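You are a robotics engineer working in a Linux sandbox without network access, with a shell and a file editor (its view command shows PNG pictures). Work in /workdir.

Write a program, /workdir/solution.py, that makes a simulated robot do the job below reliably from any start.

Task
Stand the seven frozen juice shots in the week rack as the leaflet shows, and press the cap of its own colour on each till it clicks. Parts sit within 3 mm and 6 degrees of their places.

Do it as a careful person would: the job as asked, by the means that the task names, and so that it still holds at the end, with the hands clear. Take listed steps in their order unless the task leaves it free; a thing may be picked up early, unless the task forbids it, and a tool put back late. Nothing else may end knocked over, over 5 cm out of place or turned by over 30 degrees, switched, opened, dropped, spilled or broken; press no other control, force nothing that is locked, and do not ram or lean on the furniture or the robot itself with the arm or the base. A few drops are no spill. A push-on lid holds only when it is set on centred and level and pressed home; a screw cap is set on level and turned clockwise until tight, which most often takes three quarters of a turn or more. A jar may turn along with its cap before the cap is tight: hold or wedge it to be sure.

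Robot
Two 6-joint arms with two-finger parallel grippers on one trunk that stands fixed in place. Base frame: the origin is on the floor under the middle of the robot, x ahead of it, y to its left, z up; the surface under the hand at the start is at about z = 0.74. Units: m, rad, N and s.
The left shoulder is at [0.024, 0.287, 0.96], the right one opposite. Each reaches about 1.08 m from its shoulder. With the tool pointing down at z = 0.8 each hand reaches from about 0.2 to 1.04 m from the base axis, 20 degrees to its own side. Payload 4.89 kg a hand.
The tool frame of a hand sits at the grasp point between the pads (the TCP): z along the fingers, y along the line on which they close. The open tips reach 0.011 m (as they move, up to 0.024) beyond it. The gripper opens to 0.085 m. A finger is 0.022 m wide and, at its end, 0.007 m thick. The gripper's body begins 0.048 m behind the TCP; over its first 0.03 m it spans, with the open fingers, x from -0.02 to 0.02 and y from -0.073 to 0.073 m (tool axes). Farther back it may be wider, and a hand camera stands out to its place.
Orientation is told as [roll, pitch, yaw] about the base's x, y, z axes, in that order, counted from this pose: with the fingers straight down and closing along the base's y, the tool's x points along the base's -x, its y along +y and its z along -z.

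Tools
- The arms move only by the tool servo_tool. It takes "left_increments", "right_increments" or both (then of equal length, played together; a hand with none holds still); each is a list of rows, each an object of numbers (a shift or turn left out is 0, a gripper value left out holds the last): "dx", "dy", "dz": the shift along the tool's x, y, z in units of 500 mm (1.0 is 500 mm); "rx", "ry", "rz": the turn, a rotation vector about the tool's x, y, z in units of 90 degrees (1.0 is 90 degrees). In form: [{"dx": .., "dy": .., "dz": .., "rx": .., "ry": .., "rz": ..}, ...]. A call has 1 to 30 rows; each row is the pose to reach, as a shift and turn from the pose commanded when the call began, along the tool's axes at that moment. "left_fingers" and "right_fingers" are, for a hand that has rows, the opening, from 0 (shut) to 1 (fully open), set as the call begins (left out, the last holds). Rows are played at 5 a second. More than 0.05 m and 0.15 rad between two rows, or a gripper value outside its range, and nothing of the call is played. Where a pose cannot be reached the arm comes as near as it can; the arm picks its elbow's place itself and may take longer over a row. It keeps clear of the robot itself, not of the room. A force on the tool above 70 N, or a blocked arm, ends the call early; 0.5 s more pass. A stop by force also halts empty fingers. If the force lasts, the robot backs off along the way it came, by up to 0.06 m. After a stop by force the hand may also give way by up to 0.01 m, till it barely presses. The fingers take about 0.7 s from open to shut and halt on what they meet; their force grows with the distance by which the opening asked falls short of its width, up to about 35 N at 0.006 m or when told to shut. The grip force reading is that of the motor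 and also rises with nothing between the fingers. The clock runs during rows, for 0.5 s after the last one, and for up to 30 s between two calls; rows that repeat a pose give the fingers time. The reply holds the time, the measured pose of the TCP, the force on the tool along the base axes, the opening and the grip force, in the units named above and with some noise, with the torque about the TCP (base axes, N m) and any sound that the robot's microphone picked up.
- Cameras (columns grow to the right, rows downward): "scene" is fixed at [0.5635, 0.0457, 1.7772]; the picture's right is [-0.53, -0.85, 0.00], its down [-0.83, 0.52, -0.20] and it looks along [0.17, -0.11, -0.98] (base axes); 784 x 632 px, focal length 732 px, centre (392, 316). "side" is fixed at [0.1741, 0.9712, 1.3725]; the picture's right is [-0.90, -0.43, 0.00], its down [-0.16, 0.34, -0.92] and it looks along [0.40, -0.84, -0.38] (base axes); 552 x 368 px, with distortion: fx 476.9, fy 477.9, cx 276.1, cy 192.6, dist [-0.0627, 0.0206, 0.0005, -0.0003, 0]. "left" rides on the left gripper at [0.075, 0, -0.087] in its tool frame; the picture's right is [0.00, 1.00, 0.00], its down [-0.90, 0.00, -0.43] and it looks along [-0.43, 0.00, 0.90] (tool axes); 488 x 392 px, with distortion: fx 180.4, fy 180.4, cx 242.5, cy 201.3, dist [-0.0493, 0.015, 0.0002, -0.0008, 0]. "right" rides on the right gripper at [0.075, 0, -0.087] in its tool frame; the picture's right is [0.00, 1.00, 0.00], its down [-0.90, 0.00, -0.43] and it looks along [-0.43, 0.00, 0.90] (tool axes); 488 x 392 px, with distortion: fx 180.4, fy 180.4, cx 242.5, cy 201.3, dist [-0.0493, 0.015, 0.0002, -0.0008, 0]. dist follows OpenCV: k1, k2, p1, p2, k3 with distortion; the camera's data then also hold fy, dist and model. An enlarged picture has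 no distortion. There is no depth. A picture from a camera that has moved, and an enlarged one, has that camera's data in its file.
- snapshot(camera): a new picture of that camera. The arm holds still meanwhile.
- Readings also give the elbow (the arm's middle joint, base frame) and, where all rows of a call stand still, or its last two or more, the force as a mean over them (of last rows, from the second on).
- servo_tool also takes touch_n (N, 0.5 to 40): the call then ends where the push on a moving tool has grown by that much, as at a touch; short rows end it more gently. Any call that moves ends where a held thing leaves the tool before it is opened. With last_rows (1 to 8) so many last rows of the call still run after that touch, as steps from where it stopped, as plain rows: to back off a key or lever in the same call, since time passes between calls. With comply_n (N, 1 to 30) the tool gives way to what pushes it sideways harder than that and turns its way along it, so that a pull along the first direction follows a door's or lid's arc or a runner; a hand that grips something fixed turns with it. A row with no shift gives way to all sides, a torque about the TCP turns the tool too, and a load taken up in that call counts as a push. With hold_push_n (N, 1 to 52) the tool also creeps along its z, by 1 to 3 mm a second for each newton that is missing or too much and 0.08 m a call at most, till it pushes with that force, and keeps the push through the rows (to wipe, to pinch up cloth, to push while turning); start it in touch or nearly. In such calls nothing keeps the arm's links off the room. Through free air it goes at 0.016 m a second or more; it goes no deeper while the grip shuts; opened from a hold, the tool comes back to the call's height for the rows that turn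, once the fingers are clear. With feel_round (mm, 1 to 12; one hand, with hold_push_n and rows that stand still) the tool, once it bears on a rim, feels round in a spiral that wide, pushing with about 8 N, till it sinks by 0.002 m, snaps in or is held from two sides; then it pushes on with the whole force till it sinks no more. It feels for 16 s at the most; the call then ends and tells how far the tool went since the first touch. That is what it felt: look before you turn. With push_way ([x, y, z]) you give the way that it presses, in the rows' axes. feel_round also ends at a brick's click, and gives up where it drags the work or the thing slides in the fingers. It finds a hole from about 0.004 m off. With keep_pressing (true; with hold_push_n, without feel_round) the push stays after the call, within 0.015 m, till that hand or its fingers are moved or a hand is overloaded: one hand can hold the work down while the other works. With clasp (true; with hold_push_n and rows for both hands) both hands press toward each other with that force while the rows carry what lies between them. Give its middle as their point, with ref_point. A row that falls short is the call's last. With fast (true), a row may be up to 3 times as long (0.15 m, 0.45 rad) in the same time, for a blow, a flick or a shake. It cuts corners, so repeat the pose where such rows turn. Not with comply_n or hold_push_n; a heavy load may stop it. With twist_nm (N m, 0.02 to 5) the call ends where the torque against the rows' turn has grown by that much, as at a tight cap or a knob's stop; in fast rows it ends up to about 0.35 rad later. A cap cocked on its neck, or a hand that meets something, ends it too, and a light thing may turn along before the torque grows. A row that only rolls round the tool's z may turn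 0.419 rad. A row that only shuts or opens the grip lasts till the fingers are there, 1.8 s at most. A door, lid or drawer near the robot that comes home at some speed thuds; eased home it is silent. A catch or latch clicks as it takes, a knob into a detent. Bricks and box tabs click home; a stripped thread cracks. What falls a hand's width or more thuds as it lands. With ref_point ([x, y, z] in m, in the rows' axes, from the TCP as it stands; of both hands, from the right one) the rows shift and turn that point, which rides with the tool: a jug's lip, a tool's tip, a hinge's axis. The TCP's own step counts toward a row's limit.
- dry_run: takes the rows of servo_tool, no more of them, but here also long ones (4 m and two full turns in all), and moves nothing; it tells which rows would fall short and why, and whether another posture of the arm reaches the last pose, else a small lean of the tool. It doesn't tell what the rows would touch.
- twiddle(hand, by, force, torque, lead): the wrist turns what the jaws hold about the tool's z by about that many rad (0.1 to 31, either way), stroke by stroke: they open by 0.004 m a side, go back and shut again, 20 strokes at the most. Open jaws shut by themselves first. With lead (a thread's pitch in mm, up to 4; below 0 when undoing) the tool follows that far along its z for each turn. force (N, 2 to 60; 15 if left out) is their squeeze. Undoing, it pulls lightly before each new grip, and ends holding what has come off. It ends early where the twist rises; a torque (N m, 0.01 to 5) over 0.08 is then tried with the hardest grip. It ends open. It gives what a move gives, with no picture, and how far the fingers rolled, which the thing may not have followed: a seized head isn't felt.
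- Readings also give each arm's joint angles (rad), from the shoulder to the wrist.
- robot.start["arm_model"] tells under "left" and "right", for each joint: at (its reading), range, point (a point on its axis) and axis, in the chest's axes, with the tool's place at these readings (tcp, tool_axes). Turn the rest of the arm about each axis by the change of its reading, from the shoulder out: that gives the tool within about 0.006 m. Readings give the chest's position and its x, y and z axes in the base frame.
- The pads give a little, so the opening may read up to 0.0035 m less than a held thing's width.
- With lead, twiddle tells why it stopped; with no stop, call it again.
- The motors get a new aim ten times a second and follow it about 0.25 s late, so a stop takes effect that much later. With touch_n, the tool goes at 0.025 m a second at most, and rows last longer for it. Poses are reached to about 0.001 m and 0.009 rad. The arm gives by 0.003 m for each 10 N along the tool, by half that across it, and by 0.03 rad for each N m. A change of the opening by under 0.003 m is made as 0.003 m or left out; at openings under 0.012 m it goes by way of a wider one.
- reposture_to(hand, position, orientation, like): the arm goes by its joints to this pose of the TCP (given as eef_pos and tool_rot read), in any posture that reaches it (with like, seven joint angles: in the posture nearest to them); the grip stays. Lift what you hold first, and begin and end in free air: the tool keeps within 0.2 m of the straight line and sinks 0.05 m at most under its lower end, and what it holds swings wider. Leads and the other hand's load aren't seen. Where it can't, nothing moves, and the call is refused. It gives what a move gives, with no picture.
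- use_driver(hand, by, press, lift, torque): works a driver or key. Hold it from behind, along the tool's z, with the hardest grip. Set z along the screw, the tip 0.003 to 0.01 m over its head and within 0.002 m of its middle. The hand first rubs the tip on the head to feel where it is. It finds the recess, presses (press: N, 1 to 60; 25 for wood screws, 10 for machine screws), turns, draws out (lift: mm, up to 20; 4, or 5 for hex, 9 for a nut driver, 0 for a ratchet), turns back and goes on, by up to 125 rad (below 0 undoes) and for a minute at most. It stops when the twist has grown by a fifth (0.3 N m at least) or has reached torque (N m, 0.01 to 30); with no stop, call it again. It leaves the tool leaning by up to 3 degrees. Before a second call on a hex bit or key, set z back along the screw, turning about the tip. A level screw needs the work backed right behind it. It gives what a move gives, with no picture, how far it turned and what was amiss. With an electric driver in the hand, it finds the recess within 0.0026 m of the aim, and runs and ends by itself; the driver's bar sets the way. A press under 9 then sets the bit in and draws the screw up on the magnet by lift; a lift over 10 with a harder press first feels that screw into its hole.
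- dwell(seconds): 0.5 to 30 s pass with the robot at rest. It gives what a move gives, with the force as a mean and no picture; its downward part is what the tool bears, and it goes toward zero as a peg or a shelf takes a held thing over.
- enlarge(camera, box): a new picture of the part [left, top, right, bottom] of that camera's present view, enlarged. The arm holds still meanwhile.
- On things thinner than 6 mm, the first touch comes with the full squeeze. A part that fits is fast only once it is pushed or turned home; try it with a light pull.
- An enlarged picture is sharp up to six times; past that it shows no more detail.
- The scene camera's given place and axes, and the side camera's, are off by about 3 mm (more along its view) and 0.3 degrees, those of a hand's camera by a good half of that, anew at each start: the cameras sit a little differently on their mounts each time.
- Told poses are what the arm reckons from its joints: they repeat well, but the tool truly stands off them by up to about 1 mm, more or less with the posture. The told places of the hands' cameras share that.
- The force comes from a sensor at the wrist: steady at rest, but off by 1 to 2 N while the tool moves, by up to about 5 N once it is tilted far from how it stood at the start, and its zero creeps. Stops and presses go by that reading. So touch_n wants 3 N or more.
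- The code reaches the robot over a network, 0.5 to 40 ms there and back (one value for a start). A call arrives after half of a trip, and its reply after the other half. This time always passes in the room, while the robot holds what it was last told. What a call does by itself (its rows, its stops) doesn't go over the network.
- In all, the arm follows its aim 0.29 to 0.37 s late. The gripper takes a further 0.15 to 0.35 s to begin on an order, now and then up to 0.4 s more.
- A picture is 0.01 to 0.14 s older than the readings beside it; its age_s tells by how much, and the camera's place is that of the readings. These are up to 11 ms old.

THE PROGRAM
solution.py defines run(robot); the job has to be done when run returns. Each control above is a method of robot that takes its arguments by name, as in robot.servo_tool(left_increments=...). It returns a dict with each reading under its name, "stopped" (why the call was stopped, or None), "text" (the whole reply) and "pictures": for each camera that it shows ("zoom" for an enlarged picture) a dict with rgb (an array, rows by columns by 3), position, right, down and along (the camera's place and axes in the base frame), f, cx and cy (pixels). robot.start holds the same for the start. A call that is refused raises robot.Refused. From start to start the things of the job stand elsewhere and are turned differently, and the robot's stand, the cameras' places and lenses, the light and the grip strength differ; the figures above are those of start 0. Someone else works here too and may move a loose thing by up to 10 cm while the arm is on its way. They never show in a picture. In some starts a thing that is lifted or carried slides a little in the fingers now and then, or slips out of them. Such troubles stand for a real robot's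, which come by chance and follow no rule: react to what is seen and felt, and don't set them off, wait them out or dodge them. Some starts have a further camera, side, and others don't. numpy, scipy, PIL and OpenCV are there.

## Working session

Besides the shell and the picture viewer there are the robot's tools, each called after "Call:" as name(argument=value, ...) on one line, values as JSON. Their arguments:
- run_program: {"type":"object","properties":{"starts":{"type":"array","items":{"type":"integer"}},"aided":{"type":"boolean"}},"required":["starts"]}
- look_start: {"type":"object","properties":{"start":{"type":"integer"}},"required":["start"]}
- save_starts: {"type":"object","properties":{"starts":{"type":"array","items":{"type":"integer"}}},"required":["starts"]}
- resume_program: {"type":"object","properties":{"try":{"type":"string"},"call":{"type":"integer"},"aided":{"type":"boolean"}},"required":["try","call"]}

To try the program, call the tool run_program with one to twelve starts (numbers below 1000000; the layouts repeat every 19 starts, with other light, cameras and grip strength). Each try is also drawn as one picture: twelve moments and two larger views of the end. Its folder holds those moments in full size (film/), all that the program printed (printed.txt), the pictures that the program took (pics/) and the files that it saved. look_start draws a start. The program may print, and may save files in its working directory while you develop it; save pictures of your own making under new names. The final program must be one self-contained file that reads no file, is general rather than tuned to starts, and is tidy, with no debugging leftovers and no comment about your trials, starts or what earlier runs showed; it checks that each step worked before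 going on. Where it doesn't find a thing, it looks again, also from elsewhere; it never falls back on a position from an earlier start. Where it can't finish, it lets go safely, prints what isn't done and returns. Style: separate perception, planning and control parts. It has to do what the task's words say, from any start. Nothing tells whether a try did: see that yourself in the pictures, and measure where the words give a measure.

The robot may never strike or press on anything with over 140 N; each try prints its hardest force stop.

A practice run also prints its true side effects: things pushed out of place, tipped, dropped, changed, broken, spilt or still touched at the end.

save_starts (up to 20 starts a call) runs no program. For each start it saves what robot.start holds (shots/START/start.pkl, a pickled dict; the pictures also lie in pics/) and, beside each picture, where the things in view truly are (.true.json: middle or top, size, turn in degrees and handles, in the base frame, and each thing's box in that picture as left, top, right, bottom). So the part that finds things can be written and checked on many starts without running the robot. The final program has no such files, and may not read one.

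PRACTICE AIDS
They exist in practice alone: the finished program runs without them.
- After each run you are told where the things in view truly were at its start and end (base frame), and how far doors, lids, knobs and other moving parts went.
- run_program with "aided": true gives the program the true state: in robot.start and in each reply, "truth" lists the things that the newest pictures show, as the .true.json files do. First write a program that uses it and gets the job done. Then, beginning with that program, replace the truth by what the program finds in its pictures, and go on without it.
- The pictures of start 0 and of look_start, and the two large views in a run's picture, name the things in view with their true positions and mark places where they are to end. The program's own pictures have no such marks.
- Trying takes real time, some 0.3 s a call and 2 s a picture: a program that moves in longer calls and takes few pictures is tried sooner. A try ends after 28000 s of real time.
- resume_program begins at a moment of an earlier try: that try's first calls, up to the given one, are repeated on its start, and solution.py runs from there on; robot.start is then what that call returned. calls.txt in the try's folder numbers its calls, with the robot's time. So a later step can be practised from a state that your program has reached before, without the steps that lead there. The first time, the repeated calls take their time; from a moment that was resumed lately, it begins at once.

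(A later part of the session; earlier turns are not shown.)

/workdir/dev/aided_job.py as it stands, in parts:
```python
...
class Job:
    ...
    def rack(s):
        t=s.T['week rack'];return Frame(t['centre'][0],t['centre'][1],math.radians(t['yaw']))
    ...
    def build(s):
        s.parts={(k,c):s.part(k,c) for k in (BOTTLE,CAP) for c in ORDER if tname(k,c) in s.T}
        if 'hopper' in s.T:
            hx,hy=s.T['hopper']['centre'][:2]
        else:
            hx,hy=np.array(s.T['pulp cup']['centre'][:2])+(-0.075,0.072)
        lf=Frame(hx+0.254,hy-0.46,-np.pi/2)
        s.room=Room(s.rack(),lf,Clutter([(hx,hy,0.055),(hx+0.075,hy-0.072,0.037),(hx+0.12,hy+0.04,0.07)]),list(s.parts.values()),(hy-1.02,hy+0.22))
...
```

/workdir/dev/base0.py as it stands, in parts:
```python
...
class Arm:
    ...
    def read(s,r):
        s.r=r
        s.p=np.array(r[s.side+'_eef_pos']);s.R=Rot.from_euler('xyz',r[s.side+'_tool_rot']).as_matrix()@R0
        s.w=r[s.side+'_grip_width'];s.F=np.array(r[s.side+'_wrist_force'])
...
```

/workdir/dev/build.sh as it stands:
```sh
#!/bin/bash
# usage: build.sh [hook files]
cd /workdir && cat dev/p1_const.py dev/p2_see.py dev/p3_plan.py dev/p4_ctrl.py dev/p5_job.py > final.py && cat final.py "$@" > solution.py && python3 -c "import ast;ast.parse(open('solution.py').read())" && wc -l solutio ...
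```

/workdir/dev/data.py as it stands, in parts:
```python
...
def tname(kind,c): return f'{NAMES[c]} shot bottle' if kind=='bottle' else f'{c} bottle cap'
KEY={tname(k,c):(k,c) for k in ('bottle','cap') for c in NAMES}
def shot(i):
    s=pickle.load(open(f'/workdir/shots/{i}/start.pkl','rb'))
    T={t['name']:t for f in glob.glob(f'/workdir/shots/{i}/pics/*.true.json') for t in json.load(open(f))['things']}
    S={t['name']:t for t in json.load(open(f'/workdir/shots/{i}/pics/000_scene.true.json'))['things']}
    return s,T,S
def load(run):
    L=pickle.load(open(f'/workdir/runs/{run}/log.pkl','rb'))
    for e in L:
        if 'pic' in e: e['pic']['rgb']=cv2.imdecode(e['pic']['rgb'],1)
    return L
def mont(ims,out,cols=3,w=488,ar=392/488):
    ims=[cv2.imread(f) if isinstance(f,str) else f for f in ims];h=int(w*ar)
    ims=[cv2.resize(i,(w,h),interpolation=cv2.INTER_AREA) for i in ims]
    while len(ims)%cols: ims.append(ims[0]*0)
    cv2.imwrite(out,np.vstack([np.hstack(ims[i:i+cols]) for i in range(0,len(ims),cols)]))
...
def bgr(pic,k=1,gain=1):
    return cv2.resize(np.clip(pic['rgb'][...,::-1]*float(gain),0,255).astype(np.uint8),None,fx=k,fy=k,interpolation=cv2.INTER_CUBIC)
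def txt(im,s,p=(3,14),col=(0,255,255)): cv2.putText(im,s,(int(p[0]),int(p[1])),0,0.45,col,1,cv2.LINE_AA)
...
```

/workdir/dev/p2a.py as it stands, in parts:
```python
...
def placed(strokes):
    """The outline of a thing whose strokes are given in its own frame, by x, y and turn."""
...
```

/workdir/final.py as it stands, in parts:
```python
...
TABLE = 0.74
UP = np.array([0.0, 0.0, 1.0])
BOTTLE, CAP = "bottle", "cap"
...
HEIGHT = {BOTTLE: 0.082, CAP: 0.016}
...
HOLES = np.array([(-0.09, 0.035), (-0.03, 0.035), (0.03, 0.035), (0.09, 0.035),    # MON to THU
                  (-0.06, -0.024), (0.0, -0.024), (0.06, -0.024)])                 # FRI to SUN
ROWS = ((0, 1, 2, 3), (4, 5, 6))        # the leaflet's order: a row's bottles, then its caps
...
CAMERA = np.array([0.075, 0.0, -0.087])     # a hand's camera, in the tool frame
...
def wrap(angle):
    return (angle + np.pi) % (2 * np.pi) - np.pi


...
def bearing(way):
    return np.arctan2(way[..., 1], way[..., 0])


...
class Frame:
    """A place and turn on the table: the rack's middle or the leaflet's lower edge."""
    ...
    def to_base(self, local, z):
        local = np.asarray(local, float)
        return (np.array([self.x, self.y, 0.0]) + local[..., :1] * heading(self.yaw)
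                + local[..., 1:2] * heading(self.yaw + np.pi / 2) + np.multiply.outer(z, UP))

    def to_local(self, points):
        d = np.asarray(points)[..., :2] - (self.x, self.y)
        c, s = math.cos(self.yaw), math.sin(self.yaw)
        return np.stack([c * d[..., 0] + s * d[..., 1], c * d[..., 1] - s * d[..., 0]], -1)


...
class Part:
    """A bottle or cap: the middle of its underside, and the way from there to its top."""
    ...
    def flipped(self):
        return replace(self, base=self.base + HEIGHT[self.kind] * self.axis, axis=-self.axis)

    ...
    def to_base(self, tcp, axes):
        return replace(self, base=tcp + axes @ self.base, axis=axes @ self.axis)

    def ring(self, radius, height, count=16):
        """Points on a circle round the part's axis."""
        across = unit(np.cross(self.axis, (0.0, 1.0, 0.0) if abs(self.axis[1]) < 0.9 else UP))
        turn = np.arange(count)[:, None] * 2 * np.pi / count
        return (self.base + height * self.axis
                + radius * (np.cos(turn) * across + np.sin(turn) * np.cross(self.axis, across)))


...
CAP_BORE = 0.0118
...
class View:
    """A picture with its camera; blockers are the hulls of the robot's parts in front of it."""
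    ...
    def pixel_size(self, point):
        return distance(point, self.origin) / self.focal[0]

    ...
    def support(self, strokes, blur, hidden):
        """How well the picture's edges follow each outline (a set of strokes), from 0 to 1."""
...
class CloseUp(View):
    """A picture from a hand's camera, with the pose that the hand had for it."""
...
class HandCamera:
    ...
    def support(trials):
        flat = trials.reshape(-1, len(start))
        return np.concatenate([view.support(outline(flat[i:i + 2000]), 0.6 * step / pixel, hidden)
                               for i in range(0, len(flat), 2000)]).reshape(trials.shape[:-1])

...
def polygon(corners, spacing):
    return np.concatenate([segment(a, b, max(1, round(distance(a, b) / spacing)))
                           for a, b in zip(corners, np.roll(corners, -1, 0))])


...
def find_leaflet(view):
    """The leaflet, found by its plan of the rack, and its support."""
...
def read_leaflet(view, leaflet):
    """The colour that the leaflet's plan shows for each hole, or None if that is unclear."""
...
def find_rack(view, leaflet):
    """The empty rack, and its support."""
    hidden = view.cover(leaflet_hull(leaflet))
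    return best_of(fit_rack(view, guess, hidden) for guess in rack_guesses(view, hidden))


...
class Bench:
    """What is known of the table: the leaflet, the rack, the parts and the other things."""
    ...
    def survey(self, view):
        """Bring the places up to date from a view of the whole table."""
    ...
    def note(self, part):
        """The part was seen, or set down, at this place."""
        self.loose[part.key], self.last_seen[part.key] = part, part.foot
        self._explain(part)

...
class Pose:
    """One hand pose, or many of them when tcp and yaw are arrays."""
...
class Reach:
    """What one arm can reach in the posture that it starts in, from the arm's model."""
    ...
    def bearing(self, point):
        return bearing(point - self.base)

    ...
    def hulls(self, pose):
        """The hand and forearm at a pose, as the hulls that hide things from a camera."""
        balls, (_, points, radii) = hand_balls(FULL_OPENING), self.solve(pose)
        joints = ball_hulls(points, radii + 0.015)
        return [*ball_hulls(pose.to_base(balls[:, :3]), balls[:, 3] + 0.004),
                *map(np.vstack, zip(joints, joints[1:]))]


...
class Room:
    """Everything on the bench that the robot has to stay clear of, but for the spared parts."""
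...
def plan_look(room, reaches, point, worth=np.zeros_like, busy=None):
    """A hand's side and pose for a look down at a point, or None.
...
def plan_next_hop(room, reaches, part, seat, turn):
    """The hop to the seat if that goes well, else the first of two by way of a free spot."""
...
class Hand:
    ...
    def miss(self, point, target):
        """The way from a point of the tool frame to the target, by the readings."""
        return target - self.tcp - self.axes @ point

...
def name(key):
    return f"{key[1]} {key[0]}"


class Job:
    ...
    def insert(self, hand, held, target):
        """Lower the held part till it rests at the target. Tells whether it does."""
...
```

```bash
cd /workdir && cat > dev/plan_test.py <<'E'
import sys,time;sys.path.insert(0,'dev')
from data import *
exec(open('final.py').read())
from multiprocessing import Pool
D=math.degrees
def setup(i):
    s,T,S=shot(i);R={k:Reach(s['arm_model'][k],np.array(s['chest position'])) for k in('left','right')}
    A=[h for k in R for h in R[k].hulls(Pose(np.array(s[k+'_eef_pos']),0.0,0.0))]
    v=View(s['pictures']['scene'],0.0,A);lf,_=find_leaflet(v);rk,_=find_rack(v,lf);t=T['week rack']
    c=np.array([t['centre'][0]-rk.x,t['centre'][1]-rk.y,0]);v=View(s['pictures']['scene'],c,A)
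    b=Bench(Frame(lf.x+c[0],lf.y+c[1],lf.yaw),Frame(*t['centre'][:2],math.radians(t['yaw'])),read_leaflet(View(s['pictures']['scene']),lf));b.survey(v)
    lab={}
    for n,t in T.items():
        if n in KEY: b.note(Part(*KEY[n],np.array([*t['centre'][:2],TABLE])));lab[KEY[n]]=math.radians(t['yaw']-90)
    return b,R,lab
def one(i):
    cv2.setNumThreads(1);b,R,lab=setup(i);out=[];t0=time.time()
    for row,kind in itertools.product(ROWS,(BOTTLE,CAP)):
        for hole in row:
            key=kind,b.colours[hole]
            if key not in b.loose: out.append('??');b.placed.add(key);continue
            room=Room(b,key);part=b.loose[key];o=''
            if kind==BOTTLE:
                lk=plan_look(room,R,part.middle,lambda s:1.0*(abs(wrap(s-lab[key]))<1.25))
                if not lk: o+='NOLOOK'
                elif abs(wrap(bearing(lk[1].to_base(CAMERA[None])[0]-part.base)-lab[key]))>1.3: o+='nolabel'
            elif not plan_look(room,R,part.middle): o+='NOLOOK'
            seat=b.seat(key).base;turn=b.front-lab[key] if kind==BOTTLE else None
            for _ in range(3):
                hop=plan_next_hop(room,R,part,seat,turn)
                if not hop: o+=f'NOPLAN({name(key)})';break
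                o+=f'{hop.side[0]}{D(hop.pick.tilt):.0f}:{hop.cost:.1f}'
                if hop.goal.base is seat: break
                part=hop.goal;turn=turn and turn-hop.turn;o+='>'
            out.append(o);b.loose.pop(key);b.placed.add(key)
    return f'{i} '+' '.join(out)+f' {time.time()-t0:.0f}s'
if __name__=='__main__': print('\n'.join(Pool(2).map(one,[int(a) for a in sys.argv[1:]] or range(19))))
E
time python3 dev/plan_test.py; ls runs/007_start0/pics | head -8
```

```text
0 l10:0.2 r10:0.2 r34:1.9 r0:0.3 r10:1.1 r10:1.1 r0:0.7 r0:0.7 r0:0.4 r18:0.6 l42:1.2 r0:0.7 r0:0.7 r0:0.7 2s
1 l0:0.2 l0:0.1 r10:0.6 r0:0.1 l10:1.1 l0:0.8 r10:1.1 r0:0.7 r10:0.5 l0:1.1 l10:0.8 l0:0.7 r0:0.7 r0:0.7 4s
2 l0:0.4 l0:0.3 l10:0.7 r0:0.4 r10:1.1 l0:0.7 r0:0.7 r0:0.7 l0:0.1 r10:0.5 r10:0.5 r0:0.7 r0:0.7 r0:0.7 3s
3 r18:0.8 r10:0.2 r10:0.7 r10:0.5 l10:1.1 r10:1.1 r10:1.1 r10:1.1 l10:0.5 l10:0.9 r10:0.4 r0:0.7 r10:1.4 r0:0.7 4s
4 l0:0.3 l10:0.5 l10:0.4 l0:0.4>r0:0.0 r18:1.4 r10:1.1 l10:1.1 r10:1.2 l0:0.1 r0:0.8 l18:2.0 l0:0.7 r0:0.7 r10:1.2 4s
5 l0:0.4 r0:0.4 r0:0.2 r0:0.1 l0:0.7 r0:0.7 r0:0.7 r0:0.7 l0:0.2 l10:0.9 r0:1.0 r18:1.7 r10:1.2 r0:0.7 4s
6 r18:0.7 l0:0.6>r18:0.4 r42:1.1 l18:1.0>r10:0.3 r18:1.4 r10:1.1 r10:1.1 r10:1.1 r0:0.2 l0:0.3>r18:0.5 r18:1.7 r0:0.7 r0:0.7 r0:0.7 4s
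7 r0:0.2 l0:0.3 l0:0.0 r0:0.2 r0:0.7 r0:0.8 r0:0.7 r0:0.9 r0:0.0 l10:0.6 l10:0.6 r0:0.7 l0:0.7 r0:0.7 2s
8 l0:0.1 r0:0.2 r0:0.4 r18:0.4 r0:0.7 r0:1.1 r0:1.1 r0:0.7 l0:0.2 r0:0.8 l26:0.9 r0:0.7 r0:0.7 r0:0.7 4s
9 l10:0.7 l10:0.3 r10:0.5 r0:0.2 r10:1.1 l0:0.7 r0:0.7 r0:0.7 r10:0.3 l10:0.7 l10:0.7 r0:0.7 r0:0.7 r0:0.7 3s
10 r0:0.2 r0:0.5 r0:0.2 r10:0.2 r18:1.5 r0:0.7 r0:1.0 r0:0.7 l0:0.1 l10:1.0 r10:0.6 r0:0.7 r10:1.2 r0:0.7 4s
11 l10:0.7 l10:0.3 l34:2.0 r0:0.4 l10:1.1 r10:1.1 r10:1.1 r0:0.7 l0:0.1 r10:0.8 r18:0.5 l0:0.7 r0:0.7 r10:1.1 2s
12 l0:0.3 l10:0.4 r18:0.7 r0:0.1 r18:1.4 r10:1.1 l10:1.1 r10:1.1 r0:0.0 l10:1.0 l18:0.9 l0:0.7 r0:0.7 r0:0.8 3s
13 l0:0.2 r0:0.3 l10:0.6 r0:0.1 r18:1.4 r0:0.7 r0:1.0 r0:0.8 l0:0.0 r0:1.2 r18:0.5 r0:0.7 r0:0.7 r10:1.1 3s
14 l0:0.1 l0:0.3 l0:0.3 l10:0.3 r0:0.7 r0:0.7 r0:0.7 r0:0.7 l0:0.2 r10:0.4 l18:0.9 r0:0.7 r0:0.7 r0:0.7 2s
15 l0:0.0 r0:0.3 l0:0.6 l0:0.0 r0:0.7 r0:0.7 r0:0.7 r18:1.6 l10:0.4 l0:1.1 l0:1.0 r0:0.7 l0:0.7 r0:0.7 4s
16 l0:0.5 l10:0.6 l10:0.9 r0:0.2 r18:1.4 r10:1.1 r0:0.7 r0:0.7 l0:0.6 l18:1.1 l18:0.7 r0:0.7 r0:0.8 r0:0.8 4s
17 l0:0.5 r10:0.4 l10:0.3 r0:0.0 l0:0.7 l0:0.7 r0:0.7 r0:0.8 r0:0.0 l0:1.1 r0:1.0 r0:0.7 l0:0.7 r0:0.7 3s
18 l0:0.2 r0:0.3 l18:0.8>r0:0.0 r10:0.2 r10:1.1 r0:0.7 l0:0.7 r0:0.7 r0:0.5 l10:0.7 l10:0.9 r0:0.7 r0:0.7 r0:0.7 3s
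000_left.json
000_left.png
000_right.json
000_right.png
000_scene.json
000_scene.png
000_side.json
000_side.png
real	2m24.149s
user	4m35.461s
sys	0m2.080s
```

```bash
cd /workdir && cat > dev/hook.py <<'E'


# ---- DEV HOOK (not part of the final program) ----
import pickle as _pk, time as _tm, traceback as _tb
_N={'yellow':'ginger','green':'kale','purple':'beet','orange':'carrot','white':'coconut','red':'berry','pink':'melon'}
_tn=lambda k:f'{_N[k[1]]} shot bottle' if k[0]==BOTTLE else f'{k[1]} bottle cap'
_S=dict(n=0,T={},log=[],f=None,cur=None)
_D=math.degrees
def _w(*a): _S['f'].write(f"[{_S['n']}] "+' '.join(map(str,a))+'\n');_S['f'].flush()
def _mm(v): return '('+' '.join(f'{1000*x:.1f}' for x in v)+')'
class _Spy:
    def __init__(s,r): s._r=r;s.start=r.start;s.Refused=r.Refused;_S['T'].update({t['name']:t for t in r.start.get('truth',[])})
    def __getattr__(s,m):
        def call(**k):
            r=getattr(s._r,m)(**k);_S['n']+=1
            for t in r.get('truth',[]):
                o=_S['T'].get(t['name'])
                if o and (np.linalg.norm(np.subtract(t['centre'],o['centre']))>0.003 or abs(t['tilt']-o['tilt'])>8) and t['name']!=_S['cur']: _w('   ~~MOVED',t['name'],o['centre'],'->',t['centre'],'tilt',t['tilt'],'yaw',o['yaw'],t['yaw'])
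                _S['T'][t['name']]=t
            if m!='servo_tool': _S['last']=dict(n=_S['n'],truth=dict(_S['T']));_S['log'].append(_S['last'])
            else:
                x=[l for l in r['text'].splitlines() if 'heard' in l or 'since the first' in l or 'short' in l]
                side='left' if 'left_increments' in k else 'right'
                if x or (r['stopped'] and 'changed by as much' not in r['stopped']): _w('   !',(r['stopped'] or '')[:90],x,'F',r[side+'_wrist_force'],r[side+'_eef_pos'])
            return r
        return call
def _err(p):
    t=p and p.colour and _S['T'].get(_tn(p.key))
    if not t: return _mm(p.middle) if p else ''
    o='err'+_mm(p.middle-t['centre'])+(f" TILT{t['tilt']}" if t['tilt']>3 else '')
    if p.label: o+=f" lab {_D(wrap(p.label.way-math.radians(t['yaw']-90))):.0f}"
    return o
def _wrap(owner,n,after=None,before=None):
    g=globals();f=getattr(owner,n) if owner else g[n]
    def h(*a,**k):
        if before: before(*a,**k)
        r=f(*a,**k)
        if after: after(r,*a,**k)
        return r
    setattr(owner,n,h) if owner else g.__setitem__(n,h)
_sup=[]
for _n in('fit_standing','fit_lying','fit_held','fit_hole','fit_rack'): _wrap(None,_n,lambda r,*a,_n=_n,**k:_sup.append(f'{_n[4:]} {r[1]:.2f}'))
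def _fl(): x=' '.join(_sup[-4:]);_sup.clear();return x
def _lab(p): return f' doubt {_D(p.label.doubt):.0f}' if p and p.label else ''
def _tag(tag,view,**k): _S['last'].update(tag=tag,origin=view.origin,**{a:getattr(view,a) for a in('tcp','tool') if hasattr(view,a)},blockers=[np.float32(b) for b in view.blockers] if tag=='survey' else None,**k)
_pp=lambda p:p and (p.kind,p.colour,p.base.copy(),p.axis.copy())
_wrap(HandCamera,'look',lambda r,s,*a:_S['last'].update(opening=s.hand.opening,side=s.hand.side))
_wrap(Bench,'recognise',lambda r,s,v,k,p,sp:(_tag('recognise',v,key=k,place=p,span=sp,res=_pp(r)),_w('  recognise',name(k),sp,_fl(),'NONE' if r is None else ('' if r.upright else f'AXIS {np.round(r.axis,2)} ')+_err(r)+_lab(r))),lambda *a:_sup.clear())
_wrap(Bench,'confirm',lambda r,s,v,p,sp:(_tag('confirm',v,part=_pp(p),span=sp,res=_pp(r)),_w('  confirm',sp,_fl(),'NONE' if r is None else 'd'+_mm(r.base-p.base)+' '+_err(r)+_lab(r))),lambda *a:_sup.clear())
def _seat(r,s,v,h):
    _tag('held',v,part=_pp(h),res=r);T=_S['T'];o=''
    if r is not None and 'week rack' in T and _tn(h.key) in T:
        t=T['week rack'];g=Frame(*t['centre'][:2],math.radians(t['yaw'])).to_base(HOLES[s.colours.index(h.colour)],0.) if h.kind==BOTTLE else np.array(T[_tn((BOTTLE,h.colour))]['centre'])
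        o='seat err'+_mm((r-g)[:2])+' REL'+_mm(((r-g)-(h.middle-T[_tn(h.key)]['centre']))[:2])
    _w('  held',_fl(),_err(h),'NO SEAT' if r is None else o)
_wrap(Bench,'find_seat',_seat)
def _sv(r,s,v):
    _tag('survey',v,placed=set(s.placed),loose={k:_pp(p) for k,p in s.loose.items()},rack=(s.rack.x,s.rack.y,s.rack.yaw));_sup.clear();T=_S['T'];o=[]
    for k in s.keys:
        if k in s.placed: continue
        if k not in s.loose: o.append('MISSING '+name(k))
        elif _tn(k) in T and np.linalg.norm(s.loose[k].middle-T[_tn(k)]['centre'])>0.007: o.append('OFF '+name(k)+_err(s.loose[k]))
    if 'week rack' in T and np.hypot(s.rack.x-T['week rack']['centre'][0],s.rack.y-T['week rack']['centre'][1])>0.004: o.append(f"RACK OFF {s.rack} {T['week rack']}")
    if o: _w('  survey',*o)
_wrap(Bench,'survey',_sv)
def _hop(s,h,p,to_seat):
    _w(f' hop {h.side} tilt {_D(h.pick.tilt):.0f}>{_D(h.place.tilt):.0f} yaw {_D(h.pick.yaw):.0f}>{_D(wrap(h.place.yaw)):.0f} cost {h.cost:.1f} seat {to_seat}')
_wrap(Job,'carry_out',lambda *a,**k:_S.update(cur=None),_hop)
_wrap(Job,'take',lambda r,s,h,p,*a:_S.update(cur=_tn(p.key)))
_wrap(Job,'advance',None,lambda s,k:(_S.update(cur=None),_w(name(k),f"t={_tm.time()-_S['t0']:.0f}")))
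_wrap(Job,'insert',lambda r,s,h,held,t:_w('  insert',r,'miss',_mm(h.miss(held.base,t))))
_wrap(Hand,'lower',lambda r,s,by,touch=4.0:(touch>5 or r==(touch==5)) and _w('   lower',f'{by:.4f}',touch,'free' if r else 'touch',s.tcp))
_wrap(HandCamera,'calibrate',lambda r,s:_w('calib',r,_mm(s.correction)))
_wrap(Job,'prepare',lambda r,s:_w('scene',_mm(s.scene_correction),s.bench.colours))
_wrap(None,'orient_cap',lambda r,v,c,h:_sup.append('bore %.2f'%v.support(np.stack([polygon((c.flipped() if (v.origin-c.middle)@c.axis<0 else c).ring(CAP_BORE+o,HEIGHT[CAP],24),1.0) for o in(-0.0005,0,0.0005)]),0.0003/v.pixel_size(c.middle),h).max()))
_print=print
def print(*a): _w('>>>',*a);_print(f"[{_S['n']}]",*a)
_run=run
def run(robot):
    _S['f']=open('trace.txt','w');_S['t0']=_tm.time()
    try: _run(_Spy(robot))
    except Exception: print(_tb.format_exc()[-1500:])
    finally:
        _pk.dump(_S['log'],open('log.pkl','wb'));T=_S['T']
        if 'week rack' in T:
            t=T['week rack'];R=Frame(*t['centre'][:2],math.radians(t['yaw']));o=[]
            for i,c in enumerate(_N):
                b,p=T.get(_tn((BOTTLE,c))),T.get(_tn((CAP,c)))
                if b and p: o.append(f"{1000*np.linalg.norm(R.to_local(np.array(b['centre']))-HOLES[i]):.1f}/{_D(wrap(math.radians(b['yaw'])-R.yaw)):.0f}/{1000*(p['centre'][2]-b['centre'][2]):.0f}")
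            print('final',*o)
E
dev/build.sh dev/hook.py
```

```text
1855 solution.py
```

Call:
run_program(starts=[0,4], aided=true)

```text
start 0: the program ran to its end; ended at 685 s after 332 calls; force stops 0; side effects: none; picture: runs/010_start0/film.png
truly, at the start (base frame, m): week rack middle [0.853, -0.083, 0.755], turned -86.0 degrees; ginger shot bottle middle [0.871, 0.202, 0.781], turned -126.0 degrees; kale shot bottle middle [0.556, 0.098, 0.781], turned -90.0 degrees; beet shot bottle middle [0.809, 0.238, 0.781], turned 179.0 degrees; carrot shot bottle middle [0.697, -0.068, 0.781], turned 145.0 degrees; coconut shot bottle middle [0.744, 0.137, 0.781], turned 68.0 degrees; berry shot bottle middle [0.666, -0.004, 0.781], turned -162.0 degrees; melon shot bottle middle [0.918, 0.114, 0.781], turned -171.0 degrees; yellow bottle cap middle [0.819, -0.267, 0.748], turned 35.0 degrees; green bottle cap middle [0.612, -0.176, 0.748], turned 57.0 degrees; purple bottle cap middle [0.733, -0.259, 0.748], turned -4.0 degrees; orange bottle cap middle [0.898, -0.272, 0.748], turned -6.0 degrees; white bottle cap middle [0.538, -0.17, 0.748], turned 129.0 degrees; red bottle cap middle [0.871, -0.327, 0.748], turned -95.0 degrees; pink bottle cap middle [0.733, -0.163, 0.748], turned -74.0 degrees; hopper middle [0.715, 0.39, 0.766], turned -90.0 degrees
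truly, at the end (base frame, m): week rack middle [0.854, -0.082, 0.755], turned -86.0 degrees; ginger shot bottle middle [0.883, 0.01, 0.789], turned -86.0 degrees; kale shot bottle middle [0.887, -0.049, 0.789], turned -86.0 degrees; beet shot bottle middle [0.89, -0.109, 0.789], turned -87.0 degrees; carrot shot bottle middle [0.894, -0.169, 0.789], turned -86.0 degrees; coconut shot bottle middle [0.826, -0.023, 0.789], turned -89.0 degrees; berry shot bottle middle [0.831, -0.084, 0.789], turned -87.0 degrees; melon shot bottle middle [0.834, -0.143, 0.789], turned -84.0 degrees; yellow bottle cap middle [0.883, 0.01, 0.825], turned 36.0 degrees; green bottle cap middle [0.887, -0.049, 0.825], turned 57.0 degrees; purple bottle cap middle [0.89, -0.109, 0.825], turned -5.0 degrees; orange bottle cap middle [0.894, -0.169, 0.825], turned -7.0 degrees; white bottle cap middle [0.826, -0.023, 0.825], turned 128.0 degrees; red bottle cap middle [0.831, -0.084, 0.825], turned -95.0 degrees; pink bottle cap middle [0.834, -0.143, 0.825], turned -75.0 degrees; hopper middle [0.715, 0.39, 0.766], turned -90.0 degrees
[332] All seven shots stand in the rack with their caps on.
[332] final 0.4/0/36 0.7/0/36 1.1/-1/36 1.2/0/36 0.8/-3/36 1.0/-1/36 0.6/2/36

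start 4: the program ran to its end; ended at 749 s after 363 calls; force stops 0; side effects: none; picture: runs/010_start4/film.png
truly, at the start (base frame, m): week rack middle [0.843, 0.013, 0.755], turned -91.0 degrees; ginger shot bottle middle [0.644, 0.123, 0.781], turned 122.0 degrees; kale shot bottle middle [0.7, -0.073, 0.781], turned 110.0 degrees; beet shot bottle middle [0.729, 0.001, 0.781], turned 12.0 degrees; carrot shot bottle middle [0.886, 0.26, 0.781], turned 118.0 degrees; coconut shot bottle middle [0.729, 0.069, 0.781], turned -179.0 degrees; berry shot bottle middle [0.586, 0.252, 0.781], turned 56.0 degrees; melon shot bottle middle [0.98, 0.158, 0.781], turned -18.0 degrees; yellow bottle cap middle [0.84, -0.198, 0.748], turned 107.0 degrees; green bottle cap middle [0.609, -0.119, 0.748], turned 116.0 degrees; purple bottle cap middle [0.81, 0.226, 0.748], turned -78.0 degrees; orange bottle cap middle [0.888, -0.394, 0.748], turned 55.0 degrees; white bottle cap middle [0.698, -0.166, 0.748], turned -51.0 degrees; red bottle cap middle [0.734, -0.236, 0.748], turned 135.0 degrees; pink bottle cap middle [0.73, -0.381, 0.748], turned -46.0 degrees; hopper middle [0.715, 0.44, 0.766], turned -90.0 degrees
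truly, at the end (base frame, m): week rack middle [0.844, 0.013, 0.755], turned -90.0 degrees; ginger shot bottle middle [0.878, 0.102, 0.789], turned -91.0 degrees; kale shot bottle middle [0.878, 0.042, 0.789], turned -91.0 degrees; beet shot bottle middle [0.879, -0.016, 0.789], turned -90.0 degrees; carrot shot bottle middle [0.878, -0.077, 0.789], turned -90.0 degrees; coconut shot bottle middle [0.819, 0.073, 0.789], turned -90.0 degrees; berry shot bottle middle [0.821, 0.013, 0.789], turned -91.0 degrees; melon shot bottle middle [0.82, -0.047, 0.789], turned -95.0 degrees; yellow bottle cap middle [0.878, 0.102, 0.825], turned 107.0 degrees; green bottle cap middle [0.878, 0.042, 0.825], turned 115.0 degrees; purple bottle cap middle [0.879, -0.016, 0.825], turned -77.0 degrees; orange bottle cap middle [0.878, -0.077, 0.825], turned 120.0 degrees; white bottle cap middle [0.819, 0.073, 0.825], turned -51.0 degrees; red bottle cap middle [0.821, 0.013, 0.825], turned 135.0 degrees; pink bottle cap middle [0.82, -0.047, 0.825], turned -6.0 degrees; hopper middle [0.715, 0.44, 0.766], turned -90.0 degrees
[363] All seven shots stand in the rack with their caps on.
[363] final 1.4/-1/36 1.4/-1/36 1.0/0/36 1.0/0/36 1.0/0/36 1.0/-1/36 0.0/-5/36
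```

```bash
cd /workdir && cat runs/010_start4/trace.txt | cut -c1-150 | head -120
```

```text
[2] calib True (1.4 2.0 -0.1)
[4] calib True (1.1 -1.1 -0.1)
[9] scene (-1.0 2.1 0.0) ['yellow', 'green', 'purple', 'orange', 'white', 'red', 'pink']
[10] yellow bottle t=33
[12]   recognise yellow bottle 0.02 standing 0.62 lying 0.31 err(0.4 -0.3 0.0) lab 14 doubt 84
[16]   recognise yellow bottle 0.008 standing 0.62 lying 0.33 err(2.9 -0.1 0.0) lab 0 doubt 2
[16]  hop left tilt 0>0 yaw -100>47 cost 0.3 seat True
[18]   confirm 0.012 standing 0.61 d(-0.2 0.6 0.0) err(2.7 0.4 0.0) lab 0 doubt 1
[23]   confirm 0.005 standing 0.59 d(-0.2 -0.4 0.0) err(2.5 0.1 0.0) lab 0 doubt 0
[27]   held held 0.61 rack 0.83 hole 0.84 err(-0.7 -0.4 0.7) lab 1 seat err(-0.6 -0.5) REL(0.0 -0.1)
[30]   insert True miss (-0.2 -0.3 -0.7)
[34]   confirm 0.005 standing 0.64 d(-1.1 -0.2 0.0) err(-1.2 -0.3 0.0) lab 1 doubt 0
[37] green bottle t=76
[39]   recognise green bottle 0.02 standing 0.71 lying 0.36 err(0.2 -0.5 0.0) lab 9 doubt 83
[41]   recognise green bottle 0.008 standing 0.72 lying 0.36 err(1.2 0.1 0.0) lab -2 doubt 6
[41]  hop left tilt 10>10 yaw -110>51 cost 0.5 seat True
[45]   confirm 0.012 standing 0.69 d(1.5 -0.2 0.0) err(2.7 -0.1 0.0) lab 0 doubt 1
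[48]   confirm 0.005 standing 0.60 d(-0.4 -0.4 0.0) err(2.3 -0.5 0.0) lab 0 doubt 0
[53]   held held 0.67 rack 0.82 hole 0.86 err(-0.2 0.1 -0.1) lab 0 seat err(-0.4 -0.5) REL(-0.3 -0.7)
[56]   insert True miss (0.2 -0.3 -0.4)
[60]   confirm 0.005 standing 0.68 d(-1.1 -0.4 0.0) err(-0.0 -0.5 0.0) lab 0 doubt 1
[63] purple bottle t=123
[65]   recognise purple bottle 0.02 standing 0.72 lying 0.40 err(0.6 1.0 0.0) lab 48 doubt 84
[67]   recognise purple bottle 0.008 standing 0.67 lying 0.38 err(-0.3 -1.8 0.0) lab 0 doubt 2
[67]  hop left tilt 10>10 yaw 35>-68 cost 0.4 seat True
[69]   confirm 0.012 standing 0.69 d(-0.2 1.3 0.0) err(-0.5 -0.5 0.0) lab -0 doubt 1
[74]   confirm 0.005 standing 0.61 d(0.4 0.6 0.0) err(-0.1 0.1 0.0) lab -0 doubt 1
[78]   held held 0.68 rack 0.83 hole 0.85 err(1.2 0.6 0.2) lab 0 seat err(1.9 2.0) REL(0.7 1.4)
[81]   insert True miss (0.1 -0.6 -0.6)
[85]   confirm 0.005 standing 0.72 d(0.7 1.3 0.0) err(1.1 0.7 0.0) lab -1 doubt 1
[88] orange bottle t=165
[90]   recognise orange bottle 0.02 standing 0.66 lying 0.31 err(0.0 1.4 0.0) lab -43 doubt 84
[92]   recognise orange bottle 0.008 standing 0.64 lying 0.31 err(0.0 -1.4 0.0) lab 0 doubt 2
[92]  hop left tilt 0>0 yaw -90>61 cost 0.4 seat False
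[94]   confirm 0.012 standing 0.64 d(1.7 2.6 0.0) err(1.7 1.3 0.0) lab 0 doubt 1
[97]   confirm 0.005 standing 0.61 d(0.0 -0.4 0.0) err(1.7 0.9 0.0) lab 0 doubt 0
[101]    lower 0.1150 4.0 touch [0.6999 0.1797 0.8031]
[105] orange bottle t=204
[107]   recognise orange bottle 0.02 standing 0.67 lying 0.32 err(0.0 0.2 0.0) lab -0 doubt 0
[107]  hop right tilt 0>0 yaw 50>50 cost 0.0 seat True
[109]   confirm 0.012 standing 0.67 d(0.0 0.0 0.0) err(0.0 0.2 0.0) lab -0 doubt 0
[113]   confirm 0.005 standing 0.65 d(-0.2 -0.4 0.0) err(-0.2 -0.1 0.0) lab -0 doubt 0
[117]   held held 0.64 rack 0.80 hole 0.85 err(0.6 -0.7 0.2) lab -0 seat err(-0.9 -0.4) REL(-1.4 0.2)
[120]   insert True miss (-0.2 0.5 -0.1)
[124]   confirm 0.005 standing 0.66 d(0.0 0.2 0.0) err(0.1 -0.3 0.0) lab -0 doubt 0
[127] yellow cap t=239
[129]   recognise yellow cap 0.02 standing 0.70 lying 0.43 bore 0.13 err(-0.3 -0.4 0.0)
[129]  hop right tilt 18>18 yaw 25>25 cost 1.4 seat True
[131]   confirm 0.012 standing 0.70 d(-0.4 -0.2 0.0) err(-0.7 -0.6 0.0)
[136]   confirm 0.005 standing 0.70 d(0.6 0.0 0.0) err(-0.1 -0.6 0.0)
[140]   held held 0.72 standing 0.68 err(0.6 0.6 -1.0) seat err(-0.6 0.3) REL(-1.2 -0.3)
[145]   insert True miss (-0.6 0.4 -0.6)
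[146]    !  ['heard: snap'] F [-0.9, -0.3, 14.2] [0.8734, 0.0997, 0.8445]
[150]   confirm 0.005 standing 0.67 d(-0.4 -0.4 0.0) err(0.0 -0.1 0.0)
[153] green cap t=280
[155]   recognise green cap 0.02 standing 0.72 lying 0.44 bore 0.14 err(1.1 1.6 0.0)
[155]  hop right tilt 10>10 yaw 30>30 cost 1.1 seat True
[159]   confirm 0.012 standing 0.74 d(-0.9 -1.1 0.0) err(0.1 0.5 0.0)
[162]   confirm 0.005 standing 0.74 d(-0.2 -0.6 0.0) err(-0.1 -0.1 0.0)
[166]   held held 0.75 standing 0.78 err(0.4 -0.2 -0.0) seat err(-0.3 0.1) REL(-0.7 0.3)
[168]   insert True miss (-0.1 -0.3 -0.9)
[169]    !  ['heard: snap'] F [-1.8, -1.8, 16.0] [0.8758, 0.0412, 0.8446]
[173]   confirm 0.005 standing 0.74 d(0.2 0.2 0.0) err(-0.1 0.3 0.0)
[176] purple cap t=319
[178]   recognise purple cap 0.02 standing 0.73 lying 0.44 bore 0.15 err(0.2 0.9 0.0)
[178]  hop left tilt 10>10 yaw -20>-20 cost 1.1 seat True
[180]   confirm 0.012 standing 0.74 d(0.6 0.2 0.0) err(0.8 1.1 0.0)
[185]   confirm 0.005 standing 0.70 d(0.6 -0.4 0.0) err(1.3 0.7 0.0)
[189]   held held 0.71 standing 0.75 err(1.7 0.9 -0.6) seat err(0.4 0.6) REL(-1.3 -0.4)
[193]   insert True miss (-0.7 0.8 -1.3)
[194]    !  ['heard: snap'] F [0.0, -1.1, 15.8] [0.8757, -0.0143, 0.8442]
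[198]   confirm 0.005 standing 0.73 d(0.0 0.0 0.0) err(0.4 0.6 0.0)
[201] orange cap t=356
[203]   recognise orange cap 0.02 standing 0.70 lying 0.39 bore 0.09 err(-1.0 0.9 0.0)
[203]  hop right tilt 10>10 yaw -55>10 cost 1.2 seat True
[205]   confirm 0.012 standing 0.69 d(0.2 -0.2 0.0) err(-0.8 0.7 0.0)
[210]   confirm 0.005 standing 0.66 d(0.0 -0.4 0.0) err(-0.8 0.3 0.0)
[214]   held held 0.72 standing 0.76 err(0.2 0.4 -0.2) seat err(-0.0 0.1) REL(-0.3 -0.3)
[216]   insert True miss (0.3 0.3 -1.3)
[217]    !  ['heard: snap'] F [-1.2, -1.1, 17.6] [0.8745, -0.0777, 0.8439]
[221]   confirm 0.005 standing 0.68 d(-0.2 -0.2 0.0) err(-0.2 -0.1 0.0)
[224] white bottle t=392
[226]   recognise white bottle 0.02 standing 0.51 lying 0.37 err(0.7 1.4 0.0) lab 0 doubt 2
[226]  hop left tilt 0>0 yaw -75>14 cost 0.1 seat True
[228]   confirm 0.012 standing 0.46 d(1.3 -0.2 0.0) err(2.0 1.2 0.0) lab 1 doubt 2
[231]   confirm 0.005 standing 0.49 d(0.0 -0.2 0.0) err(2.0 1.0 0.0) lab 0 doubt 1
[235]   held held 0.59 rack 0.72 hole 0.84 err(-0.3 0.3 1.9) lab 0 seat err(-0.2 0.4) REL(0.0 0.1)
[240]   insert True miss (-0.2 0.5 -1.7)
[244]   confirm 0.005 standing 0.55 d(-0.2 -0.4 0.0) err(0.6 1.0 0.0) lab 0 doubt 1
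[247] red bottle t=422
[249]   recognise red bottle 0.02 standing 0.71 lying 0.35 err(-0.2 1.2 0.0) lab 17 doubt 84
[253]   recognise red bottle 0.008 standing 0.72 lying 0.38 err(0.6 0.8 0.0) lab 2 doubt 6
[255]   recognise red bottle 0.008 standing 0.72 lying 0.39 err(0.6 0.3 0.0) lab 0 doubt 1
[255]  hop right tilt 0>0 yaw 115>-31 cost 0.8 seat True
[257]   confirm 0.012 standing 0.70 d(0.0 0.2 0.0) err(0.6 0.4 0.0) lab 0 doubt 0
[261]   confirm 0.005 standing 0.70 d(0.2 0.0 0.0) err(0.8 0.4 0.0) lab 0 doubt 0
[265]   held held 0.70 rack 0.73 hole 0.84 err(-0.8 0.2 -0.1) lab 1 seat err(-0.3 0.4) REL(0.5 0.1)
[269]   insert True miss (-0.1 -0.4 -0.3)
[273]   confirm 0.005 standing 0.68 d(0.2 0.6 0.0) err(-0.1 0.9 0.0) lab 1 doubt 0
[276] pink bottle t=460
[278]   recognise pink bottle 0.02 standing 0.56 lying 0.39 err(0.1 1.6 0.0) lab 4 doubt 5
[278]  hop left tilt 18>18 yaw -40>-117 cost 2.0 seat True
[280]   confirm 0.012 standing 0.57 d(0.9 0.2 0.0) err(1.1 1.8 0.0) lab 4 doubt 5
[283]   confirm 0.005 standing 0.58 d(0.0 -0.2 0.0) err(1.1 1.6 0.0) lab 4 doubt 5
[287]   held held 0.59 rack 0.83 hole 0.83 err(1.8 0.1 0.1) lab 5 seat err(1.6 0.2) REL(-0.2 0.0)
[290]   insert True miss (0.7 0.2 -0.5)
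[294]   confirm 0.005 standing 0.59 d(1.1 -0.4 0.0) err(2.7 -0.2 0.0) lab 5 doubt 7
[297] white cap t=492
[299]   recognise white cap 0.02 standing 0.70 lying 0.45 bore 0.11 err(0.8 1.0 0.0)
[299]  hop left tilt 0>0 yaw -35>-35 cost 0.7 seat True
[301]   confirm 0.012 standing 0.72 d(-0.4 -0.2 0.0) err(0.4 0.8 0.0)
[304]   confirm 0.005 standing 0.55 d(0.9 -0.8 0.0) err(1.3 0.1 0.0)
[308]   held held 0.69 standing 0.59 err(0.6 0.5 0.3) seat err(1.5 0.8) REL(0.8 0.3)
[311]   insert True miss (0.4 0.2 -1.3)
[312]    !  ['heard: snap'] F [-3.7, -0.5, 18.2] [0.8196, 0.0731, 0.8434]
[316]   confirm 0.005 standing 0.63 d(-0.6 1.5 0.0) err(0.9 1.3 0.0)
[319] red cap t=527
[321]   recognise red cap 0.02 standing 0.74 lying 0.44 bore 0.13 err(0.1 0.4 0.0)
[321]  hop right tilt 0>0 yaw 20>20 cost 0.7 seat True
[323]   confirm 0.012 standing 0.74 d(-0.2 -0.2 0.0) err(-0.1 0.2 0.0)
```

View /workdir/runs/010_start4/film.png

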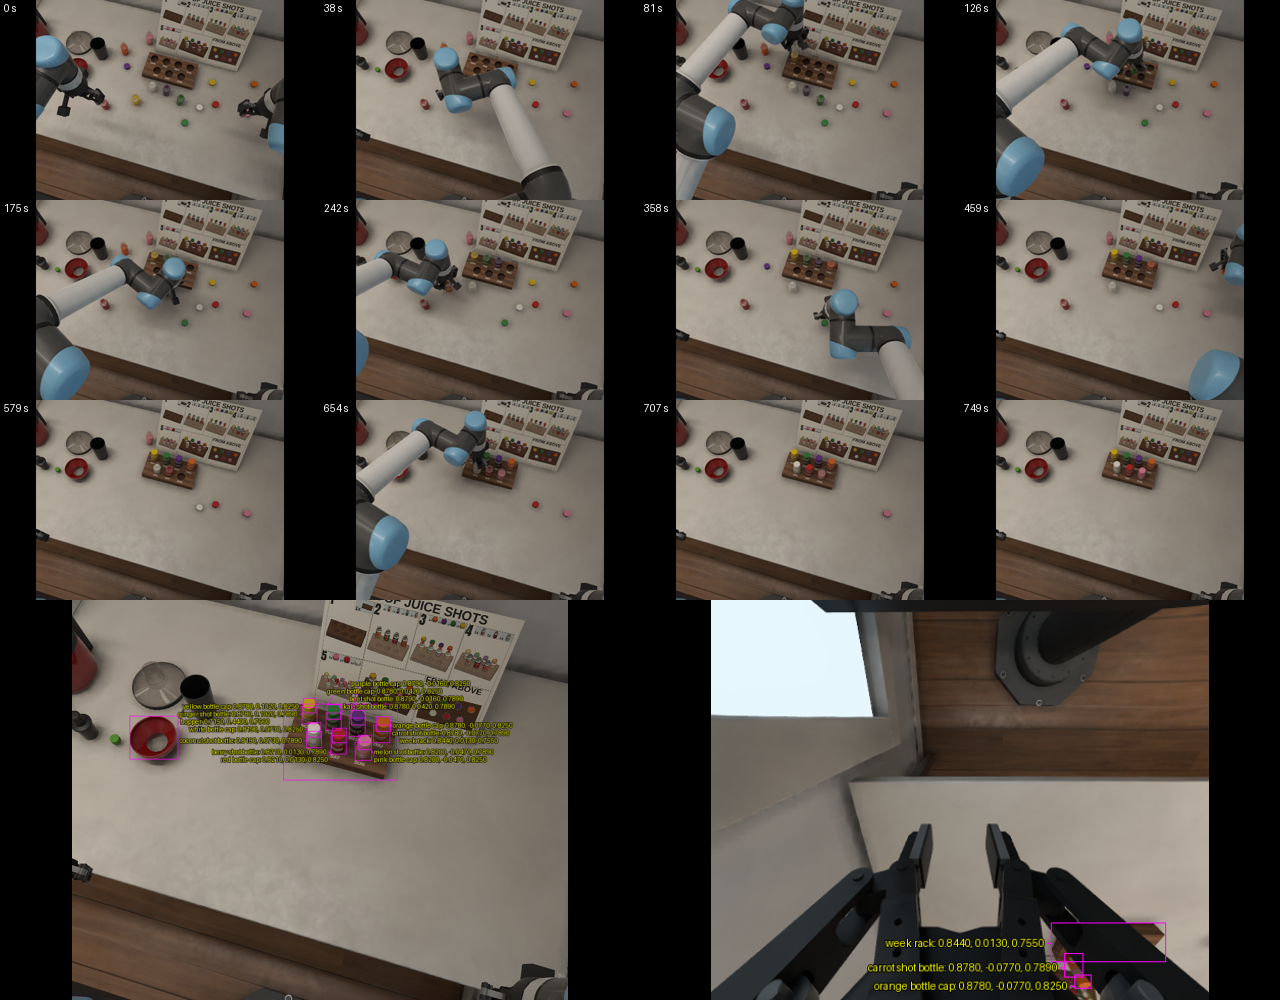

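```bash
cd /workdir && ls runs/010_start4/pics | sed -n 9,16p; cat > dev/rep.py <<'E'
"""replay helpers for hook logs"""
import sys;sys.path.insert(0,'dev')
from data import *
exec(open('final.py').read())
D=math.degrees
def entries(run):
    L=pickle.load(open(f'runs/{run}/log.pkl','rb'));F=sorted(f for f in glob.glob(f'runs/{run}/pics/*.png') if not f.split('/')[-1].startswith('000'))
    assert len(L)==len(F),(len(L),len(F))
    for e,f in zip(L,F): e['file']=f;e['run']=run
    return L
def view(e):
    j=json.load(open(e['file'][:-3]+'json'));p={k:(np.array(v) if isinstance(v,list) else v) for k,v in j.items()};p['rgb']=cv2.imread(e['file'])[...,::-1]
    c=e.get('origin',p['position'])-p['position']
    v=CloseUp(p,c@e['tool'],e['tcp'],e['tool'],e['opening']) if 'tool' in e else View(p,c,e.get('blockers') or ())
    v.pic=p;return v
def tpart(e,k):
    t=e['truth'].get(tname(*k));return t and Part(*k,np.array(t['centre'])-HEIGHT[k[0]]/2*UP)
def tlabel(e,k): return math.radians(e['truth'][tname(*k)]['yaw']-90)
E
cat > dev/t22.py <<'E'
from rep import *
L=entries('010_start4');ims=[]
for e in L:
    if e['n'] in(278,280,283,287,294,226):
        v=view(e);im=bgr(v.pic);txt(im,str(e['n']));ims.append(im)
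mont(ims,'v/a.png',3,440)
E
python3 dev/t22.py; cat runs/010_start4/pics/*_zoom.json | head -c 500
```

```text
002_zoom.json
002_zoom.png
005_zoom.json
005_zoom.png
006_scene.json
006_scene.png
009_zoom.json
009_zoom.png
{"position": [0.2856, 0.3887, 1.0384], "right": [-0.0012, 1.0, 0.0012], "down": [0.9024, 0.0005, 0.431], "along": [0.431, 0.0016, -0.9024], "f": 381.2, "cx": 241.1, "cy": 91.6, "age_s": 0.024}{"position": [0.2847, -0.3898, 1.0376], "right": [-0.0016, 1.0, 0.0004], "down": [0.9029, 0.0013, 0.4299], "along": [0.4299, 0.0011, -0.9029], "f": 381.1, "cx": 245.5, "cy": 89.5, "age_s": 0.044}{"position": [0.7661, -0.0336, 0.9651], "right": [-0.4964, 0.8682, -0.0018], "down": [0.7838, 0.449, 0.429], "alo
```

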